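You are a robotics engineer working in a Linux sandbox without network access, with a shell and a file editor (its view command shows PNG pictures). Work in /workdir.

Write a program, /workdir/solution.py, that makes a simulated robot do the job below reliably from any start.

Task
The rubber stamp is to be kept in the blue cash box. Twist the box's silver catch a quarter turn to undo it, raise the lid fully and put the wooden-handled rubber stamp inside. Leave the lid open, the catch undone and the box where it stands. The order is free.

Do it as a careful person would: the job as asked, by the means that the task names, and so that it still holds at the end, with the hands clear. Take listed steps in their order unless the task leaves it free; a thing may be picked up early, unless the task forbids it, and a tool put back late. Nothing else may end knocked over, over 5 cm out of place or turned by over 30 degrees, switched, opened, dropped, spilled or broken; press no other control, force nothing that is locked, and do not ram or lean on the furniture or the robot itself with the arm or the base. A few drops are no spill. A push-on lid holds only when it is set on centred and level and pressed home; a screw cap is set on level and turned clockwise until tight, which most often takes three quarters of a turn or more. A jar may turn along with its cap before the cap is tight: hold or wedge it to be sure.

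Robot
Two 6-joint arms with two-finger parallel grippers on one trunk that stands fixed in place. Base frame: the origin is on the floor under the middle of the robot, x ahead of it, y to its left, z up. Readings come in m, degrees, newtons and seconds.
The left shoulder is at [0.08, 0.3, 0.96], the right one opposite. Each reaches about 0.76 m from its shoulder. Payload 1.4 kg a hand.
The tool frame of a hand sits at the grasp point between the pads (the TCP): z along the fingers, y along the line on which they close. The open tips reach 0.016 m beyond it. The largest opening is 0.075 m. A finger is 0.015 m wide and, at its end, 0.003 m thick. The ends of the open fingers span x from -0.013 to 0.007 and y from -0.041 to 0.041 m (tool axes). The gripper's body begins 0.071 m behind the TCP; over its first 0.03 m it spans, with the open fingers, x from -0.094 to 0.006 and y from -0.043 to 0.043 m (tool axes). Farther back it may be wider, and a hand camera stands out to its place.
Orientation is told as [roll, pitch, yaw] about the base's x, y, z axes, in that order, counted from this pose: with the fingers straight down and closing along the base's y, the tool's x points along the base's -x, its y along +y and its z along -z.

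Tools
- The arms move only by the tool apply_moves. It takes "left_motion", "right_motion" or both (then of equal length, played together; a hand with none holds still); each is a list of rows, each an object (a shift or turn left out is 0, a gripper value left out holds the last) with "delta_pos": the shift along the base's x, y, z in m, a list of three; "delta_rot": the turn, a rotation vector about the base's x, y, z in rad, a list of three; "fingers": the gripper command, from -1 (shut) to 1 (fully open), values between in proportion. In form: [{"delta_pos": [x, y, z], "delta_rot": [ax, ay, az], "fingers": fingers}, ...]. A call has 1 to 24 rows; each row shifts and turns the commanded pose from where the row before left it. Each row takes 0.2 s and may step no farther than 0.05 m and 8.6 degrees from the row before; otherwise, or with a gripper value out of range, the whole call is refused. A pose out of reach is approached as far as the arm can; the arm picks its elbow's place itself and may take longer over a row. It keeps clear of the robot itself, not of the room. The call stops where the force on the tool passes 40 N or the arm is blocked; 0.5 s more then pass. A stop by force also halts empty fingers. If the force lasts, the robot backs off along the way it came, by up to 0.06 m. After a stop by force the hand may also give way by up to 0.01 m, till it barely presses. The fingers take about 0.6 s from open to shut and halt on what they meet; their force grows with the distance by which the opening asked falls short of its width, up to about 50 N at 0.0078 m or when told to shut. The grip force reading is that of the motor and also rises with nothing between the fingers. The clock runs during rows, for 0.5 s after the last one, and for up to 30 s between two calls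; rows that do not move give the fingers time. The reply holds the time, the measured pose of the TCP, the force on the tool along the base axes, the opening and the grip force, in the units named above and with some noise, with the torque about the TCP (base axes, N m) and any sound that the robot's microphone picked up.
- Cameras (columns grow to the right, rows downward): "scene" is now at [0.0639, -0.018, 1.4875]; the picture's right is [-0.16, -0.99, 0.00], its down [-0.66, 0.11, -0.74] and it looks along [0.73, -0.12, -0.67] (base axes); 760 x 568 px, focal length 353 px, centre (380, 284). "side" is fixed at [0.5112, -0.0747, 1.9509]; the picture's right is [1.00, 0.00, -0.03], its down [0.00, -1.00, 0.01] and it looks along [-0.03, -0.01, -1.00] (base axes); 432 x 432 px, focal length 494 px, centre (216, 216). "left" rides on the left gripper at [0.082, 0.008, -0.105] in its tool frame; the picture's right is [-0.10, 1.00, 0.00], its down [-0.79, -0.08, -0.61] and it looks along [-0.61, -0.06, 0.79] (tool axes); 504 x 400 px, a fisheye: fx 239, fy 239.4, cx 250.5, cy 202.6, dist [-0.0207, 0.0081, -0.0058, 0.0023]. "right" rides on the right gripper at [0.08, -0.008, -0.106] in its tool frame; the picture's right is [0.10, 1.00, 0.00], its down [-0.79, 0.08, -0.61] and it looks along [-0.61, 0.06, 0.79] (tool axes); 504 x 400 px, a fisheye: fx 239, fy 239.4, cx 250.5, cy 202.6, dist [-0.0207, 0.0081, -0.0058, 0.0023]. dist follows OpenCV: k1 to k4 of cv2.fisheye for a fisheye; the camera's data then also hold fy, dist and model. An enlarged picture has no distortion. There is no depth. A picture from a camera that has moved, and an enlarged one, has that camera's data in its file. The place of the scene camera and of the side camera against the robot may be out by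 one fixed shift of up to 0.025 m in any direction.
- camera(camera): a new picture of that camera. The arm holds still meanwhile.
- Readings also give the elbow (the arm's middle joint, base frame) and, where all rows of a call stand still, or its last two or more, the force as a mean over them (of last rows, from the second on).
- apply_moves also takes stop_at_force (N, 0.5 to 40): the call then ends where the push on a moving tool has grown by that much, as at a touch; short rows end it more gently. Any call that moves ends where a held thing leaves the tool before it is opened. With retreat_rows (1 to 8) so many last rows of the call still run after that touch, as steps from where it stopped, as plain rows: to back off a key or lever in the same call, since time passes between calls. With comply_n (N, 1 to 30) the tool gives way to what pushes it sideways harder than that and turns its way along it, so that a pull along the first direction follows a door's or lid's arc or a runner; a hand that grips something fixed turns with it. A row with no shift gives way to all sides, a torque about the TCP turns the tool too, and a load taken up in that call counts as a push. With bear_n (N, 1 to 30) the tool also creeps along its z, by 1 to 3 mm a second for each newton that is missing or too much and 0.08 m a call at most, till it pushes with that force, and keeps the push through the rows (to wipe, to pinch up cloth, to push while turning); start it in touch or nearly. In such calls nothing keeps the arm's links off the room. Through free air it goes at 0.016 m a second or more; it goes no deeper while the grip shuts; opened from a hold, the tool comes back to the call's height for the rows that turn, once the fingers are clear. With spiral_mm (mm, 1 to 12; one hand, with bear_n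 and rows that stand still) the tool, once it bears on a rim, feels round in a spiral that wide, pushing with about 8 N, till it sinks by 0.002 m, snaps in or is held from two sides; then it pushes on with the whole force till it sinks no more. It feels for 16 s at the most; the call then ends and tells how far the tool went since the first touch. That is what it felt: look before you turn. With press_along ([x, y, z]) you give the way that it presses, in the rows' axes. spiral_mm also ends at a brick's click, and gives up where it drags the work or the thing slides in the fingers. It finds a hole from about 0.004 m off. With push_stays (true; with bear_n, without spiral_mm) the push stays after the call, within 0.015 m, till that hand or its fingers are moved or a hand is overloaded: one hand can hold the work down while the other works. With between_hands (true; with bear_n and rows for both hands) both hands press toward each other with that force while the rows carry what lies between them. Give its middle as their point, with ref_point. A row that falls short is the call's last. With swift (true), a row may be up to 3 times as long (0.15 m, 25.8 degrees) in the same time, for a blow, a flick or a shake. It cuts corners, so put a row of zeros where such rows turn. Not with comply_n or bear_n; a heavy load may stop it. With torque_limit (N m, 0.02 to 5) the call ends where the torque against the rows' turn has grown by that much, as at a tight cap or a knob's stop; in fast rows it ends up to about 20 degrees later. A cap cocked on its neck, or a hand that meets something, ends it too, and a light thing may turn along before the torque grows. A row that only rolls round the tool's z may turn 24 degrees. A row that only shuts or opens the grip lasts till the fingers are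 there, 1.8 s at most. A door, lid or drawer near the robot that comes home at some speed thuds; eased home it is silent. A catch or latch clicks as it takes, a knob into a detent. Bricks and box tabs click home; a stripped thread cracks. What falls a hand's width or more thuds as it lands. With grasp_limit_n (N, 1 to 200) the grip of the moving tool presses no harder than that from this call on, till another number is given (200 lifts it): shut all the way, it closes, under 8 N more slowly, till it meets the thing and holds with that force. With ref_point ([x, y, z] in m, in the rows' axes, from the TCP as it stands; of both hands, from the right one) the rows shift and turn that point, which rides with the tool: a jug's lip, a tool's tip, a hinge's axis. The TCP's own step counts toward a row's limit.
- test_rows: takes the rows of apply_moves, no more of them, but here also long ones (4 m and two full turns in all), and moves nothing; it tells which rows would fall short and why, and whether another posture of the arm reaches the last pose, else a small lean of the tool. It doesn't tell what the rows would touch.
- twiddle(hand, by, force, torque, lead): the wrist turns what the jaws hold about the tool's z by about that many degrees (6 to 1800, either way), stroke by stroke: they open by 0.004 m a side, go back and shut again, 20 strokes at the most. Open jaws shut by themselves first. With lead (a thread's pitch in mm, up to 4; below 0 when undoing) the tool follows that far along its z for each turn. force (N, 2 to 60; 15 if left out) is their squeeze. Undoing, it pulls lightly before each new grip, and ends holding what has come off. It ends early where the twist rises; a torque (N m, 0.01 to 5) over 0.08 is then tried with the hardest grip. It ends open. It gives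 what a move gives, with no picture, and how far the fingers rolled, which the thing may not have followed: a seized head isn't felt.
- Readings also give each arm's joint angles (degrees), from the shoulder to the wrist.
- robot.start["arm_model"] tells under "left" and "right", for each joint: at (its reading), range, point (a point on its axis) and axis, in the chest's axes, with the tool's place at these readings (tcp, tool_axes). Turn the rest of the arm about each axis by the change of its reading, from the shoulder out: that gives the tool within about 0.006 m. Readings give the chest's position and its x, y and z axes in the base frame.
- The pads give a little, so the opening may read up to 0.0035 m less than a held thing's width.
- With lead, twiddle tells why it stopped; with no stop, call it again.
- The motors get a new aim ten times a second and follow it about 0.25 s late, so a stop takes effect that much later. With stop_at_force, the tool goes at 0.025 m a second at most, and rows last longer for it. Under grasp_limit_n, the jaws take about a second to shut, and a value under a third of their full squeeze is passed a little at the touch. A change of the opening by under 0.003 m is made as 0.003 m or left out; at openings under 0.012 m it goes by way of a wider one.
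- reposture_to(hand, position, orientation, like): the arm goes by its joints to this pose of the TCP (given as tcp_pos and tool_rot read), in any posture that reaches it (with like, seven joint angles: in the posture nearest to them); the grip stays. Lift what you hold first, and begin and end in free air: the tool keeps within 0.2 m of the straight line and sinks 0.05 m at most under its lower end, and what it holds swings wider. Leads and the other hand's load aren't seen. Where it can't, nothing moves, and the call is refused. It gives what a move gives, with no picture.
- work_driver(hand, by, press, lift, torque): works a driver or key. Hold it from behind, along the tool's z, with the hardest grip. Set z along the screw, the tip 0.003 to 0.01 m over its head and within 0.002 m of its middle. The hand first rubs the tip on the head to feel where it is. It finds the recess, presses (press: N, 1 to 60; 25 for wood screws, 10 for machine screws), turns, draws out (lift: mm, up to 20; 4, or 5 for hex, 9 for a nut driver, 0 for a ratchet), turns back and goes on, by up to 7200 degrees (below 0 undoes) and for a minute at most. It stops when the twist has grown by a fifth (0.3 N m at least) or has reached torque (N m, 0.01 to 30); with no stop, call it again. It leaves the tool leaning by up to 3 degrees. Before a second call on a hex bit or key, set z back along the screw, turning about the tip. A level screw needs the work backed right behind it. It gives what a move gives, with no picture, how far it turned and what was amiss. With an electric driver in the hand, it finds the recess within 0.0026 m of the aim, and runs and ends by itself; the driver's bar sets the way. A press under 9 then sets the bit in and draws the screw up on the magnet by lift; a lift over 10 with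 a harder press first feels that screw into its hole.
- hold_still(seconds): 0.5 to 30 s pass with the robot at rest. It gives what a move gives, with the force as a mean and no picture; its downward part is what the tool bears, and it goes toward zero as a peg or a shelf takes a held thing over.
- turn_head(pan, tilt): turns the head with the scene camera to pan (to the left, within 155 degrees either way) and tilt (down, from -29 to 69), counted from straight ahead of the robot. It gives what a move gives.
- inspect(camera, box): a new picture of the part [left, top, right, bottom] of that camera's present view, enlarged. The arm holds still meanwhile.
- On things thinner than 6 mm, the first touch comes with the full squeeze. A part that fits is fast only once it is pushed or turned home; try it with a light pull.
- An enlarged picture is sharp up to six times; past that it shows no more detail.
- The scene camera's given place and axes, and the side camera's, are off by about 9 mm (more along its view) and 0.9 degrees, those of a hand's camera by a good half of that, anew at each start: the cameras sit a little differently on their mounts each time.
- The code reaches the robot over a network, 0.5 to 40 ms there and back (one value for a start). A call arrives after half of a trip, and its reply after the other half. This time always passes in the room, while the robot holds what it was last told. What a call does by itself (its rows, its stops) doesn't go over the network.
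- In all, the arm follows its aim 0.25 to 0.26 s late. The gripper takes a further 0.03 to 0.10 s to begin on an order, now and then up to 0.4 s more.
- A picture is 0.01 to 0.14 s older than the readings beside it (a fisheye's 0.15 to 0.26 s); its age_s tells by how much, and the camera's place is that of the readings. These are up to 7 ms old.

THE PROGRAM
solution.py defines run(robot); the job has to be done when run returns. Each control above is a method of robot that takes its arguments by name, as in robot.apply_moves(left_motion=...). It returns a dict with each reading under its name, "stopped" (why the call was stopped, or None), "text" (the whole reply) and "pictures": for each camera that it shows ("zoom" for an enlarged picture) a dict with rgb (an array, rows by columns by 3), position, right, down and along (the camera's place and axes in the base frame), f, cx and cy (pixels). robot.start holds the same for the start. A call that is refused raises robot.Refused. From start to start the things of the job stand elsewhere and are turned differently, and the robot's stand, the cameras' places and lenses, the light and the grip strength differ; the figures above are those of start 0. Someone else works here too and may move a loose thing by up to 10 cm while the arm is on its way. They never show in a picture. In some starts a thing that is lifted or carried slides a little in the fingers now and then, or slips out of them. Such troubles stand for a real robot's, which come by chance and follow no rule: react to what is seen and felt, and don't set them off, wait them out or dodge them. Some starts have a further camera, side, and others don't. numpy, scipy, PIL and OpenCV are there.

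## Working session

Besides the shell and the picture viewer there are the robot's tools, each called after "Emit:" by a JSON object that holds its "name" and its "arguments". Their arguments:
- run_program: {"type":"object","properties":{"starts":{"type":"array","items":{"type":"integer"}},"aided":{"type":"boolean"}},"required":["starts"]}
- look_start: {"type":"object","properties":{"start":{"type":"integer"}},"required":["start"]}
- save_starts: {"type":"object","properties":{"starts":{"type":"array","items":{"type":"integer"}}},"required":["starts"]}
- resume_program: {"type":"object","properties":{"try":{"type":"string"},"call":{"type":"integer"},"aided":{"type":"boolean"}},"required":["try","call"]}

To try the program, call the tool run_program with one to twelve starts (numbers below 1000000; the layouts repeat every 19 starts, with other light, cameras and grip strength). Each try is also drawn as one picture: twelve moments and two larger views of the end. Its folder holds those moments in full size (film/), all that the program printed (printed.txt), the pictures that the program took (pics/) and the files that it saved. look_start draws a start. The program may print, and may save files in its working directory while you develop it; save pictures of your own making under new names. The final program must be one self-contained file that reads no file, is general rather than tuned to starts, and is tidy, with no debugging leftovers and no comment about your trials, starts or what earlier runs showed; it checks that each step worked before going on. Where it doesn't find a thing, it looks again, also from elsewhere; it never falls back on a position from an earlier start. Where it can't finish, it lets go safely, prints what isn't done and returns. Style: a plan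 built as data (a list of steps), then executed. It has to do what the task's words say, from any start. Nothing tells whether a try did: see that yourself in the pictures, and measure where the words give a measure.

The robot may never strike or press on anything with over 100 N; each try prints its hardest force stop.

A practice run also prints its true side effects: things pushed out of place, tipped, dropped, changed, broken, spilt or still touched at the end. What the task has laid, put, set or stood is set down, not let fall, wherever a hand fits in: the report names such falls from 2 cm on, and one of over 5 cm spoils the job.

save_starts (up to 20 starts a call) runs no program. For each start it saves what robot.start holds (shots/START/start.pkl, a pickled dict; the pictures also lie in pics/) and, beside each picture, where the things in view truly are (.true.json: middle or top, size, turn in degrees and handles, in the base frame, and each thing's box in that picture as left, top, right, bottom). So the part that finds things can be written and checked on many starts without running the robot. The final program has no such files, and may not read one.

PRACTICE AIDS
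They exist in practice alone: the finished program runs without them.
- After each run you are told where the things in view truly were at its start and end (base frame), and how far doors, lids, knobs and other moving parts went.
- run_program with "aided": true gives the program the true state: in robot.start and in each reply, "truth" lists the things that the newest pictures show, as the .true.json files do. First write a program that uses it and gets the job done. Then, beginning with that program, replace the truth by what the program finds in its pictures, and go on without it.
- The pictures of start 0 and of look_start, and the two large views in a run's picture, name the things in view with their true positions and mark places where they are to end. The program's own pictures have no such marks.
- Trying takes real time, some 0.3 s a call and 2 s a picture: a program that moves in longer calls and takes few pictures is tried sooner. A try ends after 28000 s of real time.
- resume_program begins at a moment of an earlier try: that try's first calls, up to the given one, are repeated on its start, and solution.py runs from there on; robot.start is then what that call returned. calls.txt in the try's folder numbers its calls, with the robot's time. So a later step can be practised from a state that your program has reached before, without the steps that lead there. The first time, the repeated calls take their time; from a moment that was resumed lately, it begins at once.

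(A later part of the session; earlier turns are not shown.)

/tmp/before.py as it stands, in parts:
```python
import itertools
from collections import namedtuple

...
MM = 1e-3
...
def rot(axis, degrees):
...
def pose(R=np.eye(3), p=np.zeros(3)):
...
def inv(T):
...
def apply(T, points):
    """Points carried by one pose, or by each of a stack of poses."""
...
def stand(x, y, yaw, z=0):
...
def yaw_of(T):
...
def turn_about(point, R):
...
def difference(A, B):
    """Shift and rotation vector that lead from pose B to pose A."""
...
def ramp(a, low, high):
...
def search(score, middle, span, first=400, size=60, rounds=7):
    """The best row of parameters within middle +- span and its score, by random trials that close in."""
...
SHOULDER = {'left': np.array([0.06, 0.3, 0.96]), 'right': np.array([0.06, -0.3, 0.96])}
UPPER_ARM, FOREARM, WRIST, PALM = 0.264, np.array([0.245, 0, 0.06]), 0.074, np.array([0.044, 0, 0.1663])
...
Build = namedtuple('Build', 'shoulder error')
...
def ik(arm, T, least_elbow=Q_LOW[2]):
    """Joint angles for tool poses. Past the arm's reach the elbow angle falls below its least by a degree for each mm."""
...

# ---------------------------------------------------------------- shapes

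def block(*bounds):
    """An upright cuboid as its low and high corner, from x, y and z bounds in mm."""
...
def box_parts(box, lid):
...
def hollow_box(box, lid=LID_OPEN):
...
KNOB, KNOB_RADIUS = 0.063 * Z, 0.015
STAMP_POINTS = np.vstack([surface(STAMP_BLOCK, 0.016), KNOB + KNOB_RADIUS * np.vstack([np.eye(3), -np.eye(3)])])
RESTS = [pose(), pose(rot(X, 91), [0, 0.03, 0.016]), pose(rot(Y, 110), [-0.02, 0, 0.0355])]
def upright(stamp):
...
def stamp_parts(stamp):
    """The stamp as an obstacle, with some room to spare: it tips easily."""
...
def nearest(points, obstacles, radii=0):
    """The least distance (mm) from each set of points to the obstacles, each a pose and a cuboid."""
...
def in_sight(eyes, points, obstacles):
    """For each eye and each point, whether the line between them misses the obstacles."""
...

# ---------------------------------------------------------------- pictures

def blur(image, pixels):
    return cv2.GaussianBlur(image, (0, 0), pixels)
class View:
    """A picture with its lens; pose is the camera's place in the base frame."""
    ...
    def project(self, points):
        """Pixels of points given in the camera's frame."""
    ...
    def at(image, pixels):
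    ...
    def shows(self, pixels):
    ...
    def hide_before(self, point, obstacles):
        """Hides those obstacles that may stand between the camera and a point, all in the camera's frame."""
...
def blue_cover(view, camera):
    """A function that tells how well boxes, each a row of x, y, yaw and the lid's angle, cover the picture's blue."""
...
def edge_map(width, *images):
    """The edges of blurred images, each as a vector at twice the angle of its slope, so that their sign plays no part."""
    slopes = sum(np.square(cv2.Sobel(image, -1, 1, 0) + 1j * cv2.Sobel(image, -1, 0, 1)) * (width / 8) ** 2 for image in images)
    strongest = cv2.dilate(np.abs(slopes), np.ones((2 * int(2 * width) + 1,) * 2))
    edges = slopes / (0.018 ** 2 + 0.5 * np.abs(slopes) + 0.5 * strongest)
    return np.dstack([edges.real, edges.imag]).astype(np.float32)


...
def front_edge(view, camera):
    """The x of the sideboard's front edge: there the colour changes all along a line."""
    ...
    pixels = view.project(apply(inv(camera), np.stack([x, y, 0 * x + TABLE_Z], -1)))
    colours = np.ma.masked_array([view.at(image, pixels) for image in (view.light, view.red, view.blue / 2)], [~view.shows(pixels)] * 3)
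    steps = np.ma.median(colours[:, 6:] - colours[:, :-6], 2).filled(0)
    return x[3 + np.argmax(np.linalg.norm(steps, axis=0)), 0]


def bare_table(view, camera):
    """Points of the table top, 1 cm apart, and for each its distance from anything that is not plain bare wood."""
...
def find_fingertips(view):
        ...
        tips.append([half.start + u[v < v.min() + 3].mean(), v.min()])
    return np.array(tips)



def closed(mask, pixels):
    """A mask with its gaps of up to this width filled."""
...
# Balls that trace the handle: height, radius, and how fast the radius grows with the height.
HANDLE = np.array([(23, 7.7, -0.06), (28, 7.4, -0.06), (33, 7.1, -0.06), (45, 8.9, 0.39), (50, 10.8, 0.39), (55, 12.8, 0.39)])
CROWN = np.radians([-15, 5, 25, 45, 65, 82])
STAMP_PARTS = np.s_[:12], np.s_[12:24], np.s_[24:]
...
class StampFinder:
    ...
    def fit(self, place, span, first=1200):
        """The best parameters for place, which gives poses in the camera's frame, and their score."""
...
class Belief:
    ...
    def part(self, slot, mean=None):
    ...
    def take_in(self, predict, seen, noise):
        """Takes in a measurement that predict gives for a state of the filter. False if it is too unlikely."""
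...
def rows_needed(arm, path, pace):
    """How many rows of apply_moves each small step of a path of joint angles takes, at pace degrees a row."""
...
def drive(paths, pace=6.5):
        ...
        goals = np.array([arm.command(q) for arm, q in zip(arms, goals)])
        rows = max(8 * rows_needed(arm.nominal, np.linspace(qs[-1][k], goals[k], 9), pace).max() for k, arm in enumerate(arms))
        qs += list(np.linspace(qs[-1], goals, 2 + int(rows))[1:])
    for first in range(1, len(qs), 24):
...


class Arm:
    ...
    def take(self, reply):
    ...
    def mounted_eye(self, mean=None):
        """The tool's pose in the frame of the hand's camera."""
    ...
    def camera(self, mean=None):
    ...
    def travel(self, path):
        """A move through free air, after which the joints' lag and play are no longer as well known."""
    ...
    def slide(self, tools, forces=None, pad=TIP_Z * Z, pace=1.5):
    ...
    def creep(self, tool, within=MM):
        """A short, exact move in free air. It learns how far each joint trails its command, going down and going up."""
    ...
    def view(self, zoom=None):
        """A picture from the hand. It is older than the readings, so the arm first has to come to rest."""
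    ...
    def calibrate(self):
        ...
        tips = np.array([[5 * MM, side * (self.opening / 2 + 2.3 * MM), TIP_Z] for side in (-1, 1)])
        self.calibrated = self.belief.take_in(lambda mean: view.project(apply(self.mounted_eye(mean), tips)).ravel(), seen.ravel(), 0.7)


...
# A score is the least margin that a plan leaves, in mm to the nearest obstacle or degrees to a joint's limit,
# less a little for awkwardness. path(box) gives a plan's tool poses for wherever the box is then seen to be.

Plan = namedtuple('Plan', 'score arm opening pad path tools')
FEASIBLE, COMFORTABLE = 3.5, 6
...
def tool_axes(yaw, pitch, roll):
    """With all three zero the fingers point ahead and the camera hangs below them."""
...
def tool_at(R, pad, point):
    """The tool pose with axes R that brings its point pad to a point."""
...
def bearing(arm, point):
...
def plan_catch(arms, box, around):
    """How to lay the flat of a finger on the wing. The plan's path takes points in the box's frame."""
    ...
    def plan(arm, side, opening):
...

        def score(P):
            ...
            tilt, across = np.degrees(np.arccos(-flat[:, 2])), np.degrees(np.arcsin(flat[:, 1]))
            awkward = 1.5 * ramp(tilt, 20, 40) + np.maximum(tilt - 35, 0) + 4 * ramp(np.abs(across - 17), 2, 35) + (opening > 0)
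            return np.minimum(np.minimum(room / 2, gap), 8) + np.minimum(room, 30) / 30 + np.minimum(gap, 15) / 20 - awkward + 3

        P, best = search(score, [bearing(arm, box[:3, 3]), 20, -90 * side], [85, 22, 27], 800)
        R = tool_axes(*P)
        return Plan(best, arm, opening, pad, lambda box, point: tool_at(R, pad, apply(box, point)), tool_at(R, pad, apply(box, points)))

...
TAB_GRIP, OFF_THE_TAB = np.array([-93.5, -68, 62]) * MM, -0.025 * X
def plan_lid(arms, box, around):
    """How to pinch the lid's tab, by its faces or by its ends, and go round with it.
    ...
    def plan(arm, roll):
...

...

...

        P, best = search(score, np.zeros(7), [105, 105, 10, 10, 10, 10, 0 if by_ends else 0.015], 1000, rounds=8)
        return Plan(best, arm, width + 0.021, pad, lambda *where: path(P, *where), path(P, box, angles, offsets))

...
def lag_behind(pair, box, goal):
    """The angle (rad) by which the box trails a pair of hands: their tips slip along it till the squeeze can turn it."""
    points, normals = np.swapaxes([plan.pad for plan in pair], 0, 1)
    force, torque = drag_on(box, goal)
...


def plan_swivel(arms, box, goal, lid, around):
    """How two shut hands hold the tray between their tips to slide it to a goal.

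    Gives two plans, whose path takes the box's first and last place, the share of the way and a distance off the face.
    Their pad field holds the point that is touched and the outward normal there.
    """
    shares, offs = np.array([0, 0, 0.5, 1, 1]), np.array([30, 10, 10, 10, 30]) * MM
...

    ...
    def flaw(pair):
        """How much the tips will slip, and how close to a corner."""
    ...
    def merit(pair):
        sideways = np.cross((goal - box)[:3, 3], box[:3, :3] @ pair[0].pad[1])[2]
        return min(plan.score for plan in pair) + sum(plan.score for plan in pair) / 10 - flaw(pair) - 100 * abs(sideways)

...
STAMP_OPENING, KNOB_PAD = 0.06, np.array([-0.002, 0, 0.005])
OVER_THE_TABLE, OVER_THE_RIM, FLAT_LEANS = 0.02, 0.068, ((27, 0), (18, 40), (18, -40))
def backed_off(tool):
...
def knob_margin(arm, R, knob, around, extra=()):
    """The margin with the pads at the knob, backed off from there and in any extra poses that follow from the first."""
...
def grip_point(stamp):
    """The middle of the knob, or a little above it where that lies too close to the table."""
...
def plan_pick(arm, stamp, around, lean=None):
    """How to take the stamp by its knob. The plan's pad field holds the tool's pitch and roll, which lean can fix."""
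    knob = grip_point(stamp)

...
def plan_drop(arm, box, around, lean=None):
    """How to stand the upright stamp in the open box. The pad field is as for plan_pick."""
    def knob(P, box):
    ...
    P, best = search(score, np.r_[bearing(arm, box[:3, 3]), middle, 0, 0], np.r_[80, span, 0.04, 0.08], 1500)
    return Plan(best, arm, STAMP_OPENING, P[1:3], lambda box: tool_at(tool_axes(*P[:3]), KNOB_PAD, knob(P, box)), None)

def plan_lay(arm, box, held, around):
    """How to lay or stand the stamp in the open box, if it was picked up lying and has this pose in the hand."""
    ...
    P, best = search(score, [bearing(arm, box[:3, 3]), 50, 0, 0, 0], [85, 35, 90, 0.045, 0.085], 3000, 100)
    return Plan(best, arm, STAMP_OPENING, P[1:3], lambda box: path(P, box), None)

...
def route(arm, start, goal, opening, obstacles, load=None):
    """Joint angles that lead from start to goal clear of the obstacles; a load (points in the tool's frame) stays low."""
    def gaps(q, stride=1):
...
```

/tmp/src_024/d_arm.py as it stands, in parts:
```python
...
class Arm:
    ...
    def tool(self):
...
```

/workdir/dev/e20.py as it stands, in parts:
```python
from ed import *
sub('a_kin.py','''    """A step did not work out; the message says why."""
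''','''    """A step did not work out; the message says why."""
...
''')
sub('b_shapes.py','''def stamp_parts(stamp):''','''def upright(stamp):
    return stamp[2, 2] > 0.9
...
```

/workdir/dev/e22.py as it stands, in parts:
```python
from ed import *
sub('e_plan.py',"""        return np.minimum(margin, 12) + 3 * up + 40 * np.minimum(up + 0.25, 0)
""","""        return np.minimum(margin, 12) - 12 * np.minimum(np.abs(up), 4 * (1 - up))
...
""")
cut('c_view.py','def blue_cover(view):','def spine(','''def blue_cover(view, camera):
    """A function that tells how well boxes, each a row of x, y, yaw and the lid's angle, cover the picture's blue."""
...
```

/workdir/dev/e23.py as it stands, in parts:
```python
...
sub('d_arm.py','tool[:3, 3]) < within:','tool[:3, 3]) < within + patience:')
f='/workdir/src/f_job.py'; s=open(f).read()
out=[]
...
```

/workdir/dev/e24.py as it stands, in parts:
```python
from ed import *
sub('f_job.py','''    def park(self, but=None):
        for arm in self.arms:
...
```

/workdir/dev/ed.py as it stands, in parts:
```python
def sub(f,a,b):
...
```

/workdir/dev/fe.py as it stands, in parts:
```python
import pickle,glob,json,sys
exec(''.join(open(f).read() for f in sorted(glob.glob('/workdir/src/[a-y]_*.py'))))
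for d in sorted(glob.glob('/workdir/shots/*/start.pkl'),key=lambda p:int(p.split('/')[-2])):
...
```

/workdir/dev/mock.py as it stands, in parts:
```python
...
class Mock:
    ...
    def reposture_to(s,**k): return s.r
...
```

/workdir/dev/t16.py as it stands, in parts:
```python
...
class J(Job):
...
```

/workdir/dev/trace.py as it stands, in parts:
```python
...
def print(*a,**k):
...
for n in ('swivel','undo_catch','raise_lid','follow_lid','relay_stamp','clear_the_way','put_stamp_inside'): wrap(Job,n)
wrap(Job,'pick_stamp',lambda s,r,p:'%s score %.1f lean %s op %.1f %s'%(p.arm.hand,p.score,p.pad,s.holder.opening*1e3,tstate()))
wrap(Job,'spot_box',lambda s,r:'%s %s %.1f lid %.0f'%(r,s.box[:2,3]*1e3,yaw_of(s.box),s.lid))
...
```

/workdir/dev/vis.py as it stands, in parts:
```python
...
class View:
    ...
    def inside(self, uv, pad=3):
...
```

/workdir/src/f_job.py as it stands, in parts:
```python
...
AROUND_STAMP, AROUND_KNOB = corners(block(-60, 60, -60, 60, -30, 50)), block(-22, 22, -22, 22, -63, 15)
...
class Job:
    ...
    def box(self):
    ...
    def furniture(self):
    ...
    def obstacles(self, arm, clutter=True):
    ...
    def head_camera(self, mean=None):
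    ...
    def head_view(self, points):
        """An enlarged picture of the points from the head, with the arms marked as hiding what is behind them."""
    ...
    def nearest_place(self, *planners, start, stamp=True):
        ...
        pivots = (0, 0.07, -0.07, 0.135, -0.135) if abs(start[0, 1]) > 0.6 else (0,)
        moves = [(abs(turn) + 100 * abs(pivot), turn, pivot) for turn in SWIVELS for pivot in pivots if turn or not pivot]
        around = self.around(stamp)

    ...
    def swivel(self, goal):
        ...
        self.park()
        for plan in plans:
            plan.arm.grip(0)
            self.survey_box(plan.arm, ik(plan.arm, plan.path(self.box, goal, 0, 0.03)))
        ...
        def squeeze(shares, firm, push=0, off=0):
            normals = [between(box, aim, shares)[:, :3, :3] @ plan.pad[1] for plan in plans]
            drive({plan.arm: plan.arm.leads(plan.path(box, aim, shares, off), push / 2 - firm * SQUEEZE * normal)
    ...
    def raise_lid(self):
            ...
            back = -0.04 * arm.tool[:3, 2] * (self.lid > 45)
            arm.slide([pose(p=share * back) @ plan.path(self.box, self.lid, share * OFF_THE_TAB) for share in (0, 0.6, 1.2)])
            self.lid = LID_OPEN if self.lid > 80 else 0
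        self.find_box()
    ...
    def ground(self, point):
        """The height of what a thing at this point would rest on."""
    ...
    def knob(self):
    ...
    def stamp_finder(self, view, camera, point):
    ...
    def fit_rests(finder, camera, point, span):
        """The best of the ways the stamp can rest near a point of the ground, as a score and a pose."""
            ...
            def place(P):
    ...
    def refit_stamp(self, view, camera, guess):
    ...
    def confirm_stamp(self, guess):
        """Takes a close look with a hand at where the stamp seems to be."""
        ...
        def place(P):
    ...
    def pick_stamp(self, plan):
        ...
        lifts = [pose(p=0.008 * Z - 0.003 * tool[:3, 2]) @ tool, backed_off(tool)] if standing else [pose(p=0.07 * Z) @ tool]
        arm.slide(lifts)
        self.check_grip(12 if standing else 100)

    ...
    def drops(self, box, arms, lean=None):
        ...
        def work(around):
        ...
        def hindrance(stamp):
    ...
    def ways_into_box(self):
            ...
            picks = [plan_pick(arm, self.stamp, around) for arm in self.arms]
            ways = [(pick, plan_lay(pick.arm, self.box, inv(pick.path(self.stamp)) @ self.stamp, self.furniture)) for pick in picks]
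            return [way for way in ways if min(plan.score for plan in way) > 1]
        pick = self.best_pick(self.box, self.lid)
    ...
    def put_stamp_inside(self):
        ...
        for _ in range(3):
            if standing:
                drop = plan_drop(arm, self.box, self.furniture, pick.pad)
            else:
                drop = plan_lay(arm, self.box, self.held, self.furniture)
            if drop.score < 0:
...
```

```bash
cd /workdir/dev; cat > e25.py <<'E'
import glob
R={
'a121':'''    """Joint angles for tool poses. Past the arm's reach the elbow falls below its least angle by a degree a mm."""''',
'a132':'''    cosine = (np.minimum(span, longest) ** 2 - UPPER_ARM ** 2 - fore ** 2) / (2 * UPPER_ARM * fore)
    bend = np.arccos(np.clip(cosine, -1, 1))''',
'a145':'''    """The allowed joint angles that come closest to a tool pose, with the elbow bent enough to hold still."""''',
'b29':'''SHUT_BOX = block(-85, 85, -125, 125, 0, 80)
TRAY, LID = block(-85, 85, -125, 125, 0, 55), block(-85, 85, -125, 125, 55, 80)''',
'b58':'''STAMP_BLOCK = block(-31, 31, -16, 16, 0, 19)
STAMP_NECK, STAMP_HANDLE = block(-6, 6, -6, 6, 19, 44), block(-15, 15, -15, 15, 19, 78)''',
'b108':'''    """Bounds round the robot's trunk and neck, the sideboard with its front edge at this x, and what lines its back."""''',
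'b123':'''    links = np.array([joints.min(0) - 0.06, joints.max(0) + 0.06])
    return [(tool, block(-100, 110, -60, 60, -240, 16)), (plane, links)]''',
'c104':'''    """For edges at poses M in a camera's frame: points, tangents, how their faces look away, outward directions."""''',
'c111':'''    """The edges of the box, at pose M in the camera's frame, but for those that overlap its other half in the view."""''',
'c183':'''    votes = (ramp(view.blue, -0.25, 0.15) - 0.5) * (1 - view.hidden)
    votes = cv2.resize(votes, None, None, 1 / 3, 1 / 3, cv2.INTER_AREA)''',
'c214':'''    """The edges of blurred images as vectors at twice the angle of their slope, so that its sign plays no part."""''',
'c215':'''    slopes = sum(np.square(cv2.Sobel(image, -1, 1, 0) + 1j * cv2.Sobel(image, -1, 0, 1)) * (width / 8) ** 2
                 for image in images)''',
'c222':'''    """How far the catch of the box at pose M in the camera's frame is turned; None if its edges are not there."""''',
'c243':'''    colours = np.ma.masked_array([view.at(image, pixels) for image in (view.light, view.red, view.blue / 2)],
                                 [~view.shows(pixels)] * 3)''',
'c256':'''    bare &= light - blur(light, 6) > -0.06
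    _, labels, stats, _ = cv2.connectedComponentsWithStats(bare.astype(np.uint8), connectivity=4)''',
'c288':'''    """2 where the picture shows the stamp's wood or rubber, 1 for its label and the table's paler wood, 0 elsewhere.''',
'c307':'''HANDLE = np.array([(23, 7.7, -0.06), (28, 7.4, -0.06), (33, 7.1, -0.06),
                   (45, 8.9, 0.39), (50, 10.8, 0.39), (55, 12.8, 0.39)])''',
'c313':'''    """For stamps at poses M in a camera's frame: edge points, outward normals, which are seen, which are outline."""''',
'd65':'''        """Fits the box's edges in a picture, or is False. camera gives its pose for a state of the filter."""''',
'd100':'''        rows = max(8 * rows_needed(arm.nominal, np.linspace(qs[-1][k], goals[k], 9), pace).max()
                   for k, arm in enumerate(arms))''',
'd126':'''        self.first_q, self.aim = self.q, self.read_pose
        self.aim_known, self.calibrated, self.settled = False, False, True''',
'd139':'''        """The arm in a state of the filter. In its first posture the fingertips lie where they are read."""''',
'd157':'''        """The nearest joint angles that can be asked for. Too straight an elbow is bent, with the tool kept in line."""''',
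'd164':'''            position = self.aim[:3, 3].tolist()
            self.take(self.robot.reposture_to(hand=self.hand, position=position, orientation=angles.tolist()))''',
'd174':'''        """Commands for tool poses: ahead of each joint by its lag, and by its give under a force at the point pad."""''',
'd198':'''            miss = weights * difference(tool, self.tool)
            short = np.linalg.solve(J.T @ J + (0.5 * MM) ** 2 * np.eye(6), J.T @ miss)''',
'd231':'''        self.calibrated = self.belief.take_in(lambda mean: view.project(apply(self.mounted_eye(mean), tips)).ravel(),
                                              seen.ravel(), 0.7)''',
'e45':'''        gaps[:, some] = [nearest(centres, group, thicker if group is groups[-1] else radii) for group in groups]''',
'e71':'''            awkward = 1.5 * ramp(tilt, 20, 40) + np.maximum(tilt - 35, 0) + 4 * ramp(np.abs(across - 17), 2, 35)''',
'e72':'''            spare = np.minimum(room, 30) / 30 + np.minimum(gap, 15) / 20
            return np.minimum(np.minimum(room / 2, gap), 8) + spare - awkward - (opening > 0) + 3''',
'e76':'''
        def path(box, point):
            return tool_at(R, pad, apply(box, point))

        return Plan(best, arm, opening, path, path(box, points), pad)''',
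'e144':'''    """The angle (rad) by which the box trails a pair of hands: their tips slip till the squeeze can turn it."""''',
'e177':'''        middle, span = [bearing(arm, apply(box, point)), turn / 2, 35, 0], [80, abs(turn) / 2, 30, 105]
        P, best = search(score, middle, span, 600, 40, 5)''',
'e178':'''        tools = path(P, box, goal, shares, offs)
        return Plan(best, arm, 0, lambda *where: path(P, *where), tools, point=point, normal=outward)''',
'e189':'''        scores = [plan.score for plan in pair]
        return min(scores) + sum(scores) / 10 - flaw(pair) - 100 * abs(sideways)''',
'e204':'''    slides = (first, last), (last, first)
    return all(plan.score > -2 for slide in slides for plan in plan_swivel(arms, *slide, 0, around))''',
'e238':'''        awkward = askew / 20 + np.abs(P[:, 0] - bearing(arm, knob)) / 50 + np.abs(P[:, 1] - 40) / 50
        return np.minimum(margin, 14) - awkward''',
'e242':'''    R = tool_axes(*P)
    return Plan(best, arm, STAMP_OPENING, lambda stamp: tool_at(R, KNOB_PAD, grip_point(stamp)), lean=P[1:])''',
'e251':'''        R = tool_axes(*P[:, :3].T)
        margin = knob_margin(arm, R, knob(P, box), around + hollow_box(box), [pose(p=OVER_THE_RIM * Z)])''',
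'e289':'''    """Joint angles that lead from start to goal clear of the obstacles. load gives the points of what the tool holds."""''',
'e319':'''        length = np.linalg.norm(np.diff(q, axis=1), axis=2).sum(1)
        cost = np.mean((np.maximum(40 - gaps(q, 7), 0) / 10) ** 3, 1) + length / 50''',
'e328':'''    wanted = np.minimum(np.interp(shares, [0, 0.3, 0.7, 1], [straight[0] - 2, 35, 35, straight[-1] - 2]), 35)
    if load is not None or np.any(straight < wanted):''',
'e339':'''    ticks = np.linspace(0, clock[-1], 2 + int(clock[-1]))[1:]
    return np.stack([np.interp(ticks, clock, angles) for angles in path.T], 1)''',
'f100':'''            radii = (radii + 0.015) * view.focal[0] / np.maximum(centres[:, 2], 0.1)
            for pixel, radius in zip(view.project(centres), radii):''',
'f166':'''        """Fixes the hand's place against the box, from close to the joint angles near but not where a look has failed."""''',
'f179':'''        """Takes a close look at the box. Where that fails, the head tells whether it has gone, and where to."""''',
'f221':'''        moves = [(abs(turn) + 100 * abs(pivot), turn, pivot)
                 for turn in SWIVELS for pivot in pivots if turn or not pivot]''',
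'f278':'''                if any(standoff(plan, share) < -0.02 for plan in plans):''',
'f314':'''            lid_in_reach = plan_lid(self.arms, self.home, around).score > FEASIBLE
            planners = [plan_catch] if lid_in_reach else [plan_lid, plan_catch]''',
'f419':'''            arm.slide([pose(p=share * back) @ plan.path(self.box, self.lid, share * OFF_THE_TAB)
                       for share in (0, 0.6, 1.2)])''',
'f455':'''        walls = [(inv(camera) @ frame, part) for frame, part in hollow_box(self.box, self.lid)]
        view.hide_before(apply(inv(camera), point), walls)''',
'f466':'''            turn = 90 if upright(rest) else 180
            P, score = finder.fit(lambda P: inv(camera) @ place(P), np.array([span, span, turn]))''',
'f476':'''                on_worktop = 0 < point[0] - self.edge < 0.42 and abs(point[1]) < 0.55
                if len(guesses) < 8 and self.ground(point) == level and on_worktop:''',
'f482':'''        foot = np.r_[middle[:2], self.ground(middle)]
        return self.fit_rests(self.stamp_finder(view, camera, middle), camera, foot, 0.045)''',
'f485':'''        """Takes the hand's camera close to the joint angles near, to where the box does not hide the points."""''',
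'f491':'''            off_range = np.abs(np.linalg.norm(sights, axis=1) - 0.22)
            return 2 * in_sight(eyes, points, walls).mean(1) - 4 * off_range + 1.5 * steep''',
'f518':'''                view = self.head_view(apply(guess, 0.03 * Z) + AROUND_STAMP)
                score, stamp = self.refit_stamp(view, self.head_camera(), guess)''',
'f523':'''            fits.sort(key=lambda fit: -fit[0])
            if any(self.confirm_stamp(stamp) for score, stamp in fits[:2] if score > 0.3):''',
'f545':'''            tilt = rot(camera[0, :3], P[..., 4]) @ rot(camera[1, :3], P[..., 5])
            R = rot(arm.eye[:3, 1], P[..., 6]) @ rot(camera[2, :3], P[..., 3]) @ tilt''',
'f552':'''        """Fixes the resting stamp's place against the hand. Its known height settles the depth."""''',
'f558':'''        noise = np.hypot(MM, 5 * MM * ray[2])
        self.belief.take_in(lambda mean: apply(arm.camera(mean) @ M, KNOB)[2:], self.knob[2:], noise)''',
'f562':'''        turn = turn_about(self.knob, rot(Z, yaw_of(seen @ inv(self.stamp))))
        self.stamp = pose(p=shift * [1, 1, 0]) @ turn @ self.stamp''',
'f599':'''        if standing:
            arm.slide([pose(p=0.008 * Z - 0.003 * tool[:3, 2]) @ tool, backed_off(tool)])
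        else:
            arm.slide([pose(p=0.07 * Z) @ tool])''',
'f612':'''        load = apply(self.held, STAMP_POINTS)
        arm.travel(route(arm, arm.q, goal, arm.opening, self.obstacles(arm, clutter=False), load))''',
'f633':'''        rests = np.concatenate([stand(0, 0, yaws) @ rest @ stand(0, 0, flip) for flip in (0, 180) for rest in RESTS])''',
'f657':'''        """How readily the stamp could be taken from each of these spots: straight into the box, or else by this arm."""''',
'f660':'''        ways += [(drop.arm, drop.lean, 10 * np.linalg.norm(knobs - drop.path(self.home)[:3, 3], axis=1))
                 for drop in self.drops(self.home, self.arms)]''',
'f688':'''                stamp = tool @ inv(pick.path(self.stamp)) @ self.stamp
                tried.append((0 if gaps[k] > 35 else hindrance(stamp), k, pick, tool))''',
'f708':'''            hindered = work(around + stamp_parts(stamp))
            return max(min(free.score - 1.5, COMFORTABLE) - plan.score for plan, free in zip(hindered, freely))''',
'f712':'''        swept = [part for box in places for part in box_parts(box, 0)]
        hit = slides and nearest(apply(self.stamp, STAMP_POINTS), swept) < 15''',
'f722':'''            ways = [(pick, plan_lay(pick.arm, self.box, inv(pick.path(self.stamp)) @ self.stamp, self.furniture))
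                    for pick in picks]''',
}
for f in sorted(glob.glob('/workdir/src/[a-y]_*.py')):
    c=f.split('/')[-1][0]; L=open(f).read().split('\n')
    for i,l in enumerate(L):
        k=c+str(i+1)
        if k in R: assert len(l)>120,k; L[i]=R.pop(k)
    open(f,'w').write('\n'.join(L))
assert not R
from ed import *
sub('f_job.py',"        arm.slide(lifts)\n","")
sub('f_job.py',"""        for plan in plans:
            plan.arm.creep(plan.path(box, aim""","""        def standoff(plan, share):
            return (plan.arm.tool - plan.path(box, aim, share))[:3, 3] @ self.box[:3, :3] @ plan.normal

        for plan in plans:
            plan.arm.creep(plan.path(box, aim""")
sub('f_job.py',"@ plan.pad[1] for plan in plans]","@ plan.normal for plan in plans]")
sub('e_plan.py',"Plan = namedtuple('Plan', 'score arm opening pad path tools')","Plan = namedtuple('Plan', 'score arm opening path tools pad lean point normal', defaults=[None] * 5)")
sub('e_plan.py',"for wherever the box is then seen to be.\n","""for wherever the box is then seen to be,
# and tools some of them for where it was. pad is the point of the tool that touches, lean the tool's pitch and roll,
# point and normal tell where the box is touched.
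""")
sub('e_plan.py',"Plan(best, arm, width + 0.021, pad, lambda *where: path(P, *where), path(P, box, angles, offsets))","Plan(best, arm, width + 0.021, lambda *where: path(P, *where), path(P, box, angles, offsets), pad)")
sub('e_plan.py',"    Their pad field holds the point that is touched and the outward normal there.\n","")
sub('e_plan.py',"box[:3, :3] @ pair[0].pad[1])","box[:3, :3] @ pair[0].normal)")
sub('e_plan.py','''knob. The plan's pad field holds the tool's pitch and roll, which lean can fix."""''','''knob, with the tool at a given lean or at the best one."""''')
sub('e_plan.py','''open box. The pad field is as for plan_pick."""''','''open box, with the tool at a given lean or at the best one."""''')
sub('e_plan.py',"    return Plan(best, arm, STAMP_OPENING, P[1:3], lambda box: tool_at(tool_axes(*P[:3]), KNOB_PAD, knob(P, box)), None)","    return Plan(best, arm, STAMP_OPENING, lambda box: tool_at(tool_axes(*P[:3]), KNOB_PAD, knob(P, box)), lean=P[1:3])")
sub('e_plan.py',"Plan(best, arm, STAMP_OPENING, P[1:3], lambda box: path(P, box), None)","Plan(best, arm, STAMP_OPENING, lambda box: path(P, box))")
f='/workdir/src/e_plan.py'; s=open(f).read(); s=s.replace("np.swapaxes([plan.pad for plan in pair], 0, 1)","np.swapaxes([(plan.point, plan.normal) for plan in pair], 0, 1)"); open(f,'w').write(s)
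f='/workdir/src/f_job.py'; s=open(f).read()
for n in ('pick','drop','later'): s=s.replace(n+'.pad',n+'.lean')
open(f,'w').write(s)
sub('c_view.py',"    return np.array(tips)\n\n\n\n","    return np.array(tips)\n\n\n")
sub('b_shapes.py',"\n# ---------------------------------------------------------------- shapes","\n\n# ---------------------------------------------------------------- shapes")
sub('c_view.py',"\n# ---------------------------------------------------------------- pictures","\n\n# ---------------------------------------------------------------- pictures")
sub('a_kin.py',"import itertools\n",'''"""Opens a cash box and puts a rubber stamp inside.

The head's camera finds the box and the stamp, and the hands' cameras fix them against the fingers by fitting their
edges. One finger rolls the catch over, a hand pinches the lid's tab and leads it round, and the stamp is taken by its
knob. Where an arm cannot reach a part, the box is swivelled between both hands for the while and then put back.
The steps are listed in build_plan, at the end.
"""
import itertools
''')
E
cat ../src/[a-y]_*.py > /tmp/before.py; python3 e25.py; sed -i 's/p.score,p.pad,s.holder/p.score,p.lean,s.holder/' trace.py; cd ../src; awk 'length>120 {print FILENAME":"FNR":"$0}' [a-y]_*.py; grep -n "\.pad\b" *.py | cut -c1-140; cat ../dev/t16.py | head -40
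```

```text
e_plan.py:302:    """Joint angles that lead from start to goal clear of the obstacles. load gives the points of what the tool holds."""
f_job.py:167:        """Fixes the hand's place against the box, from close to the joint angles near but not where a look has failed."""
c_view.py:57:        usable = np.pad(self.shows(np.indices(self.light.shape)[::-1].transpose(1, 2, 0)), pad).astype(np.uint8)
c_view.py:263:    free = 0.002 * cv2.distanceTransform(np.pad(top, 1).astype(np.uint8), cv2.DIST_L2, 3)[1:-1, 1:-1]
f_job.py:370:        plan.arm.slide([plan.path(self.box, point)], [self.box[:3, :3] @ (along * Y - down * Z)], plan.pad)
f_job.py:371:        return apply(inv(self.box) @ plan.arm.tool, plan.pad)
f_job.py:394:        here, level = apply(inv(self.box) @ plan.arm.tool, plan.pad), wing_top(CATCH_UNDONE)
f_job.py:438:            arm.slide(plan.path(box, stretch), lifts, plan.pad)
from t15 import *
class J(Job):
    def __init__(s,A,B,edge): s.arms=A; s.belief=Belief(); s.belief.move('box',B); s.edge=edge; s.stamp=None; s.home_marked=False; s.catch_turn=None; s.lid=0
def decide(A,B,edge,tag):
    j=J(A,B,edge); t=time.time()
    try:
        G=j.catch_place(False); ar=j.around(False); s=''
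        if not j.box_is_at(G):
            for a,b in ((B,G),(G,B)):
                pr=plan_swivel(A,a,b,0,ar); s+=str([(round(float(p.score),1),(p.pad[0]*1e3).round().astype(int).tolist()[:2]) for p in pr]).replace(' ','')+' lag %.0f '%np.degrees(lag_behind(pr,a,b))
        print(tag,(B[:2,3]*1e3).round(),'%.0f'%yaw_of(B),'turn %.0f'%yaw_of(inv(B)@G),((G-B)[:2,3]*1e3).round(),'c%.1f l%.1f'%(plan_catch(A,G,ar).score,plan_lid(A,G,ar).score),s,'%.0fs'%(time.time()-t),flush=True)
    except Trouble as e: print(tag,(B[:2,3]*1e3).round(),'%.0f'%yaw_of(B),'!',e,'%.0fs'%(time.time()-t),flush=True)
if __name__=='__main__':
    rng=np.random.default_rng(int(sys.argv[1]))
    for L in map(int,sys.argv[2:]):
        A=arms(rng.normal(size=(2,6))*OFFSET); B,_=layout(L); B=pose(p=np.r_[rng.normal(size=2)*.007,0])@B
        decide(A,B,{12:.42,10:.52}.get(L,.47),'L%d'%L)
```

```bash
cd /workdir/dev; python3 - <<'E'
from ed import *
sub('e_plan.py','''obstacles. load gives the points of what the tool holds."""''','''obstacles; load is the points of what the tool holds."""''')
sub('f_job.py','''from close to the joint angles near but not where a look has failed."""''','''from close to the joint angles near but not where it has failed."""''')
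E
sed -i 's/(p.pad\[0\]\*1e3)/(p.point*1e3)/' t16.py
cat ../src/[a-y]_*.py > /tmp/after.py; awk 'length>120' /tmp/after.py; cat > eq.py <<'E'
import pickle,numpy as np
def load(f):
    g={}; exec(open(f).read(),g); return type('M',(),{k:staticmethod(v) if callable(v) and not isinstance(v,type) else v for k,v in g.items() if not k.startswith('__')})
def outs(m):
    o=[]; A=[m.Build(m.SHOULDER[h],np.zeros(6)) for h in m.SHOULDER]; B=m.stand(.586,-.067,-135,.9); H=m.stand(.586,-.067,-161,.9); ar=m.furniture(.47)
    S=m.stand(.7,-.3,20,.9)
    for p in (m.plan_catch(A,B,ar),m.plan_lid(A,B,ar),*m.plan_swivel(A,H,B,0,ar)): o+=[p.score,p.tools]
    o.append(m.lag_behind(m.plan_swivel(A,H,B,0,ar),H,B))
    p=m.plan_pick(A[1],S,ar); o+=[p.score,p.path(S)]; d=m.plan_drop(A[1],H,ar); o+=[d.score,d.path(H)]
    S2=S@m.RESTS[1]; p2=m.plan_pick(A[1],S2,ar); l=m.plan_lay(A[1],H,m.inv(p2.path(S2))@S2,ar); o+=[l.score,l.path(H)]
    o.append(m.route(A[1],m.ik(A[1],m.backed_off(p.path(S))),m.ik(A[1],m.pose(p=.068*m.Z)@d.path(H)),.03,ar+m.hollow_box(H),m.apply(m.inv(p.path(S))@S,m.STAMP_POINTS)))
    v=m.View(pickle.load(open('/workdir/shots/6/start.pkl','rb'))['pictures']['scene'])
    o+=[m.front_edge(v,v.pose),m.bare_table(v,v.pose)[1],m.blue_cover(v,v.pose)([[.6,.1,5,0]])]
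    return o
a,b=outs(load('/tmp/before.py')),outs(load('/tmp/after.py'))
print([float(np.abs(np.array(x)-np.array(y)).max()) for x,y in zip(a,b)])
E
OMP_NUM_THREADS=1 timeout 400 python3 eq.py; python3 - <<'E'
import ast,builtins,symtable
s=open('/tmp/after.py').read(); top=symtable.symtable(s,'f','exec'); known={x.get_name() for x in top.get_symbols() if x.is_assigned() or x.is_imported() or x.is_namespace()}|set(dir(builtins))
def walk(t):
    for x in t.get_symbols():
        if x.is_global() and x.is_referenced() and x.get_name() not in known: print('undefined',t.get_name(),x.get_name())
    for c in t.get_children(): walk(c)
walk(top); print('checked')
E
./build.sh 1500 trace.py; OMP_NUM_THREADS=1 timeout 300 python3 mock.py 6 | tail -2; tail -3 /tmp/log.txt | cut -c1-200; cp /tmp/after.py ../solution.py; wc ../solution.py; python3 -c "
import random; random.seed(5)
print([random.randrange(100,52000)*19+L for L in (1,3,16,18,4,2,5,8,10,12)])"
```

```text
[0.0, 0.0, 0.0, 0.0, 0.0, 0.0, 0.0, 0.0, 0.0, 0.0, 0.0, 0.0, 0.0, 0.0, 0.0, 0.0, 0.0, 0.0, 0.0]
checked
mock ok 6 65 calls 285 rows
 #84 see_catch ! the box is not where it was seen
 #84 ABORT
 #84 END T[c0 l-0 box [0.591, 0.09] 8 st [0.584, -0.161, 0.939] t0] 39s cpu 40s
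  2157  13263 106136 ../solution.py
[777519, 319963, 925563, 448342, 861635, 923193, 813794, 661892, 38010, 581697]
```

```bash
cd /workdir; grep -n -E "\bwhile\b.*:$|open\(|truth|pickle|DOG" solution.py; cp solution.py dev/final_a.py
```

```text
(no output)
```

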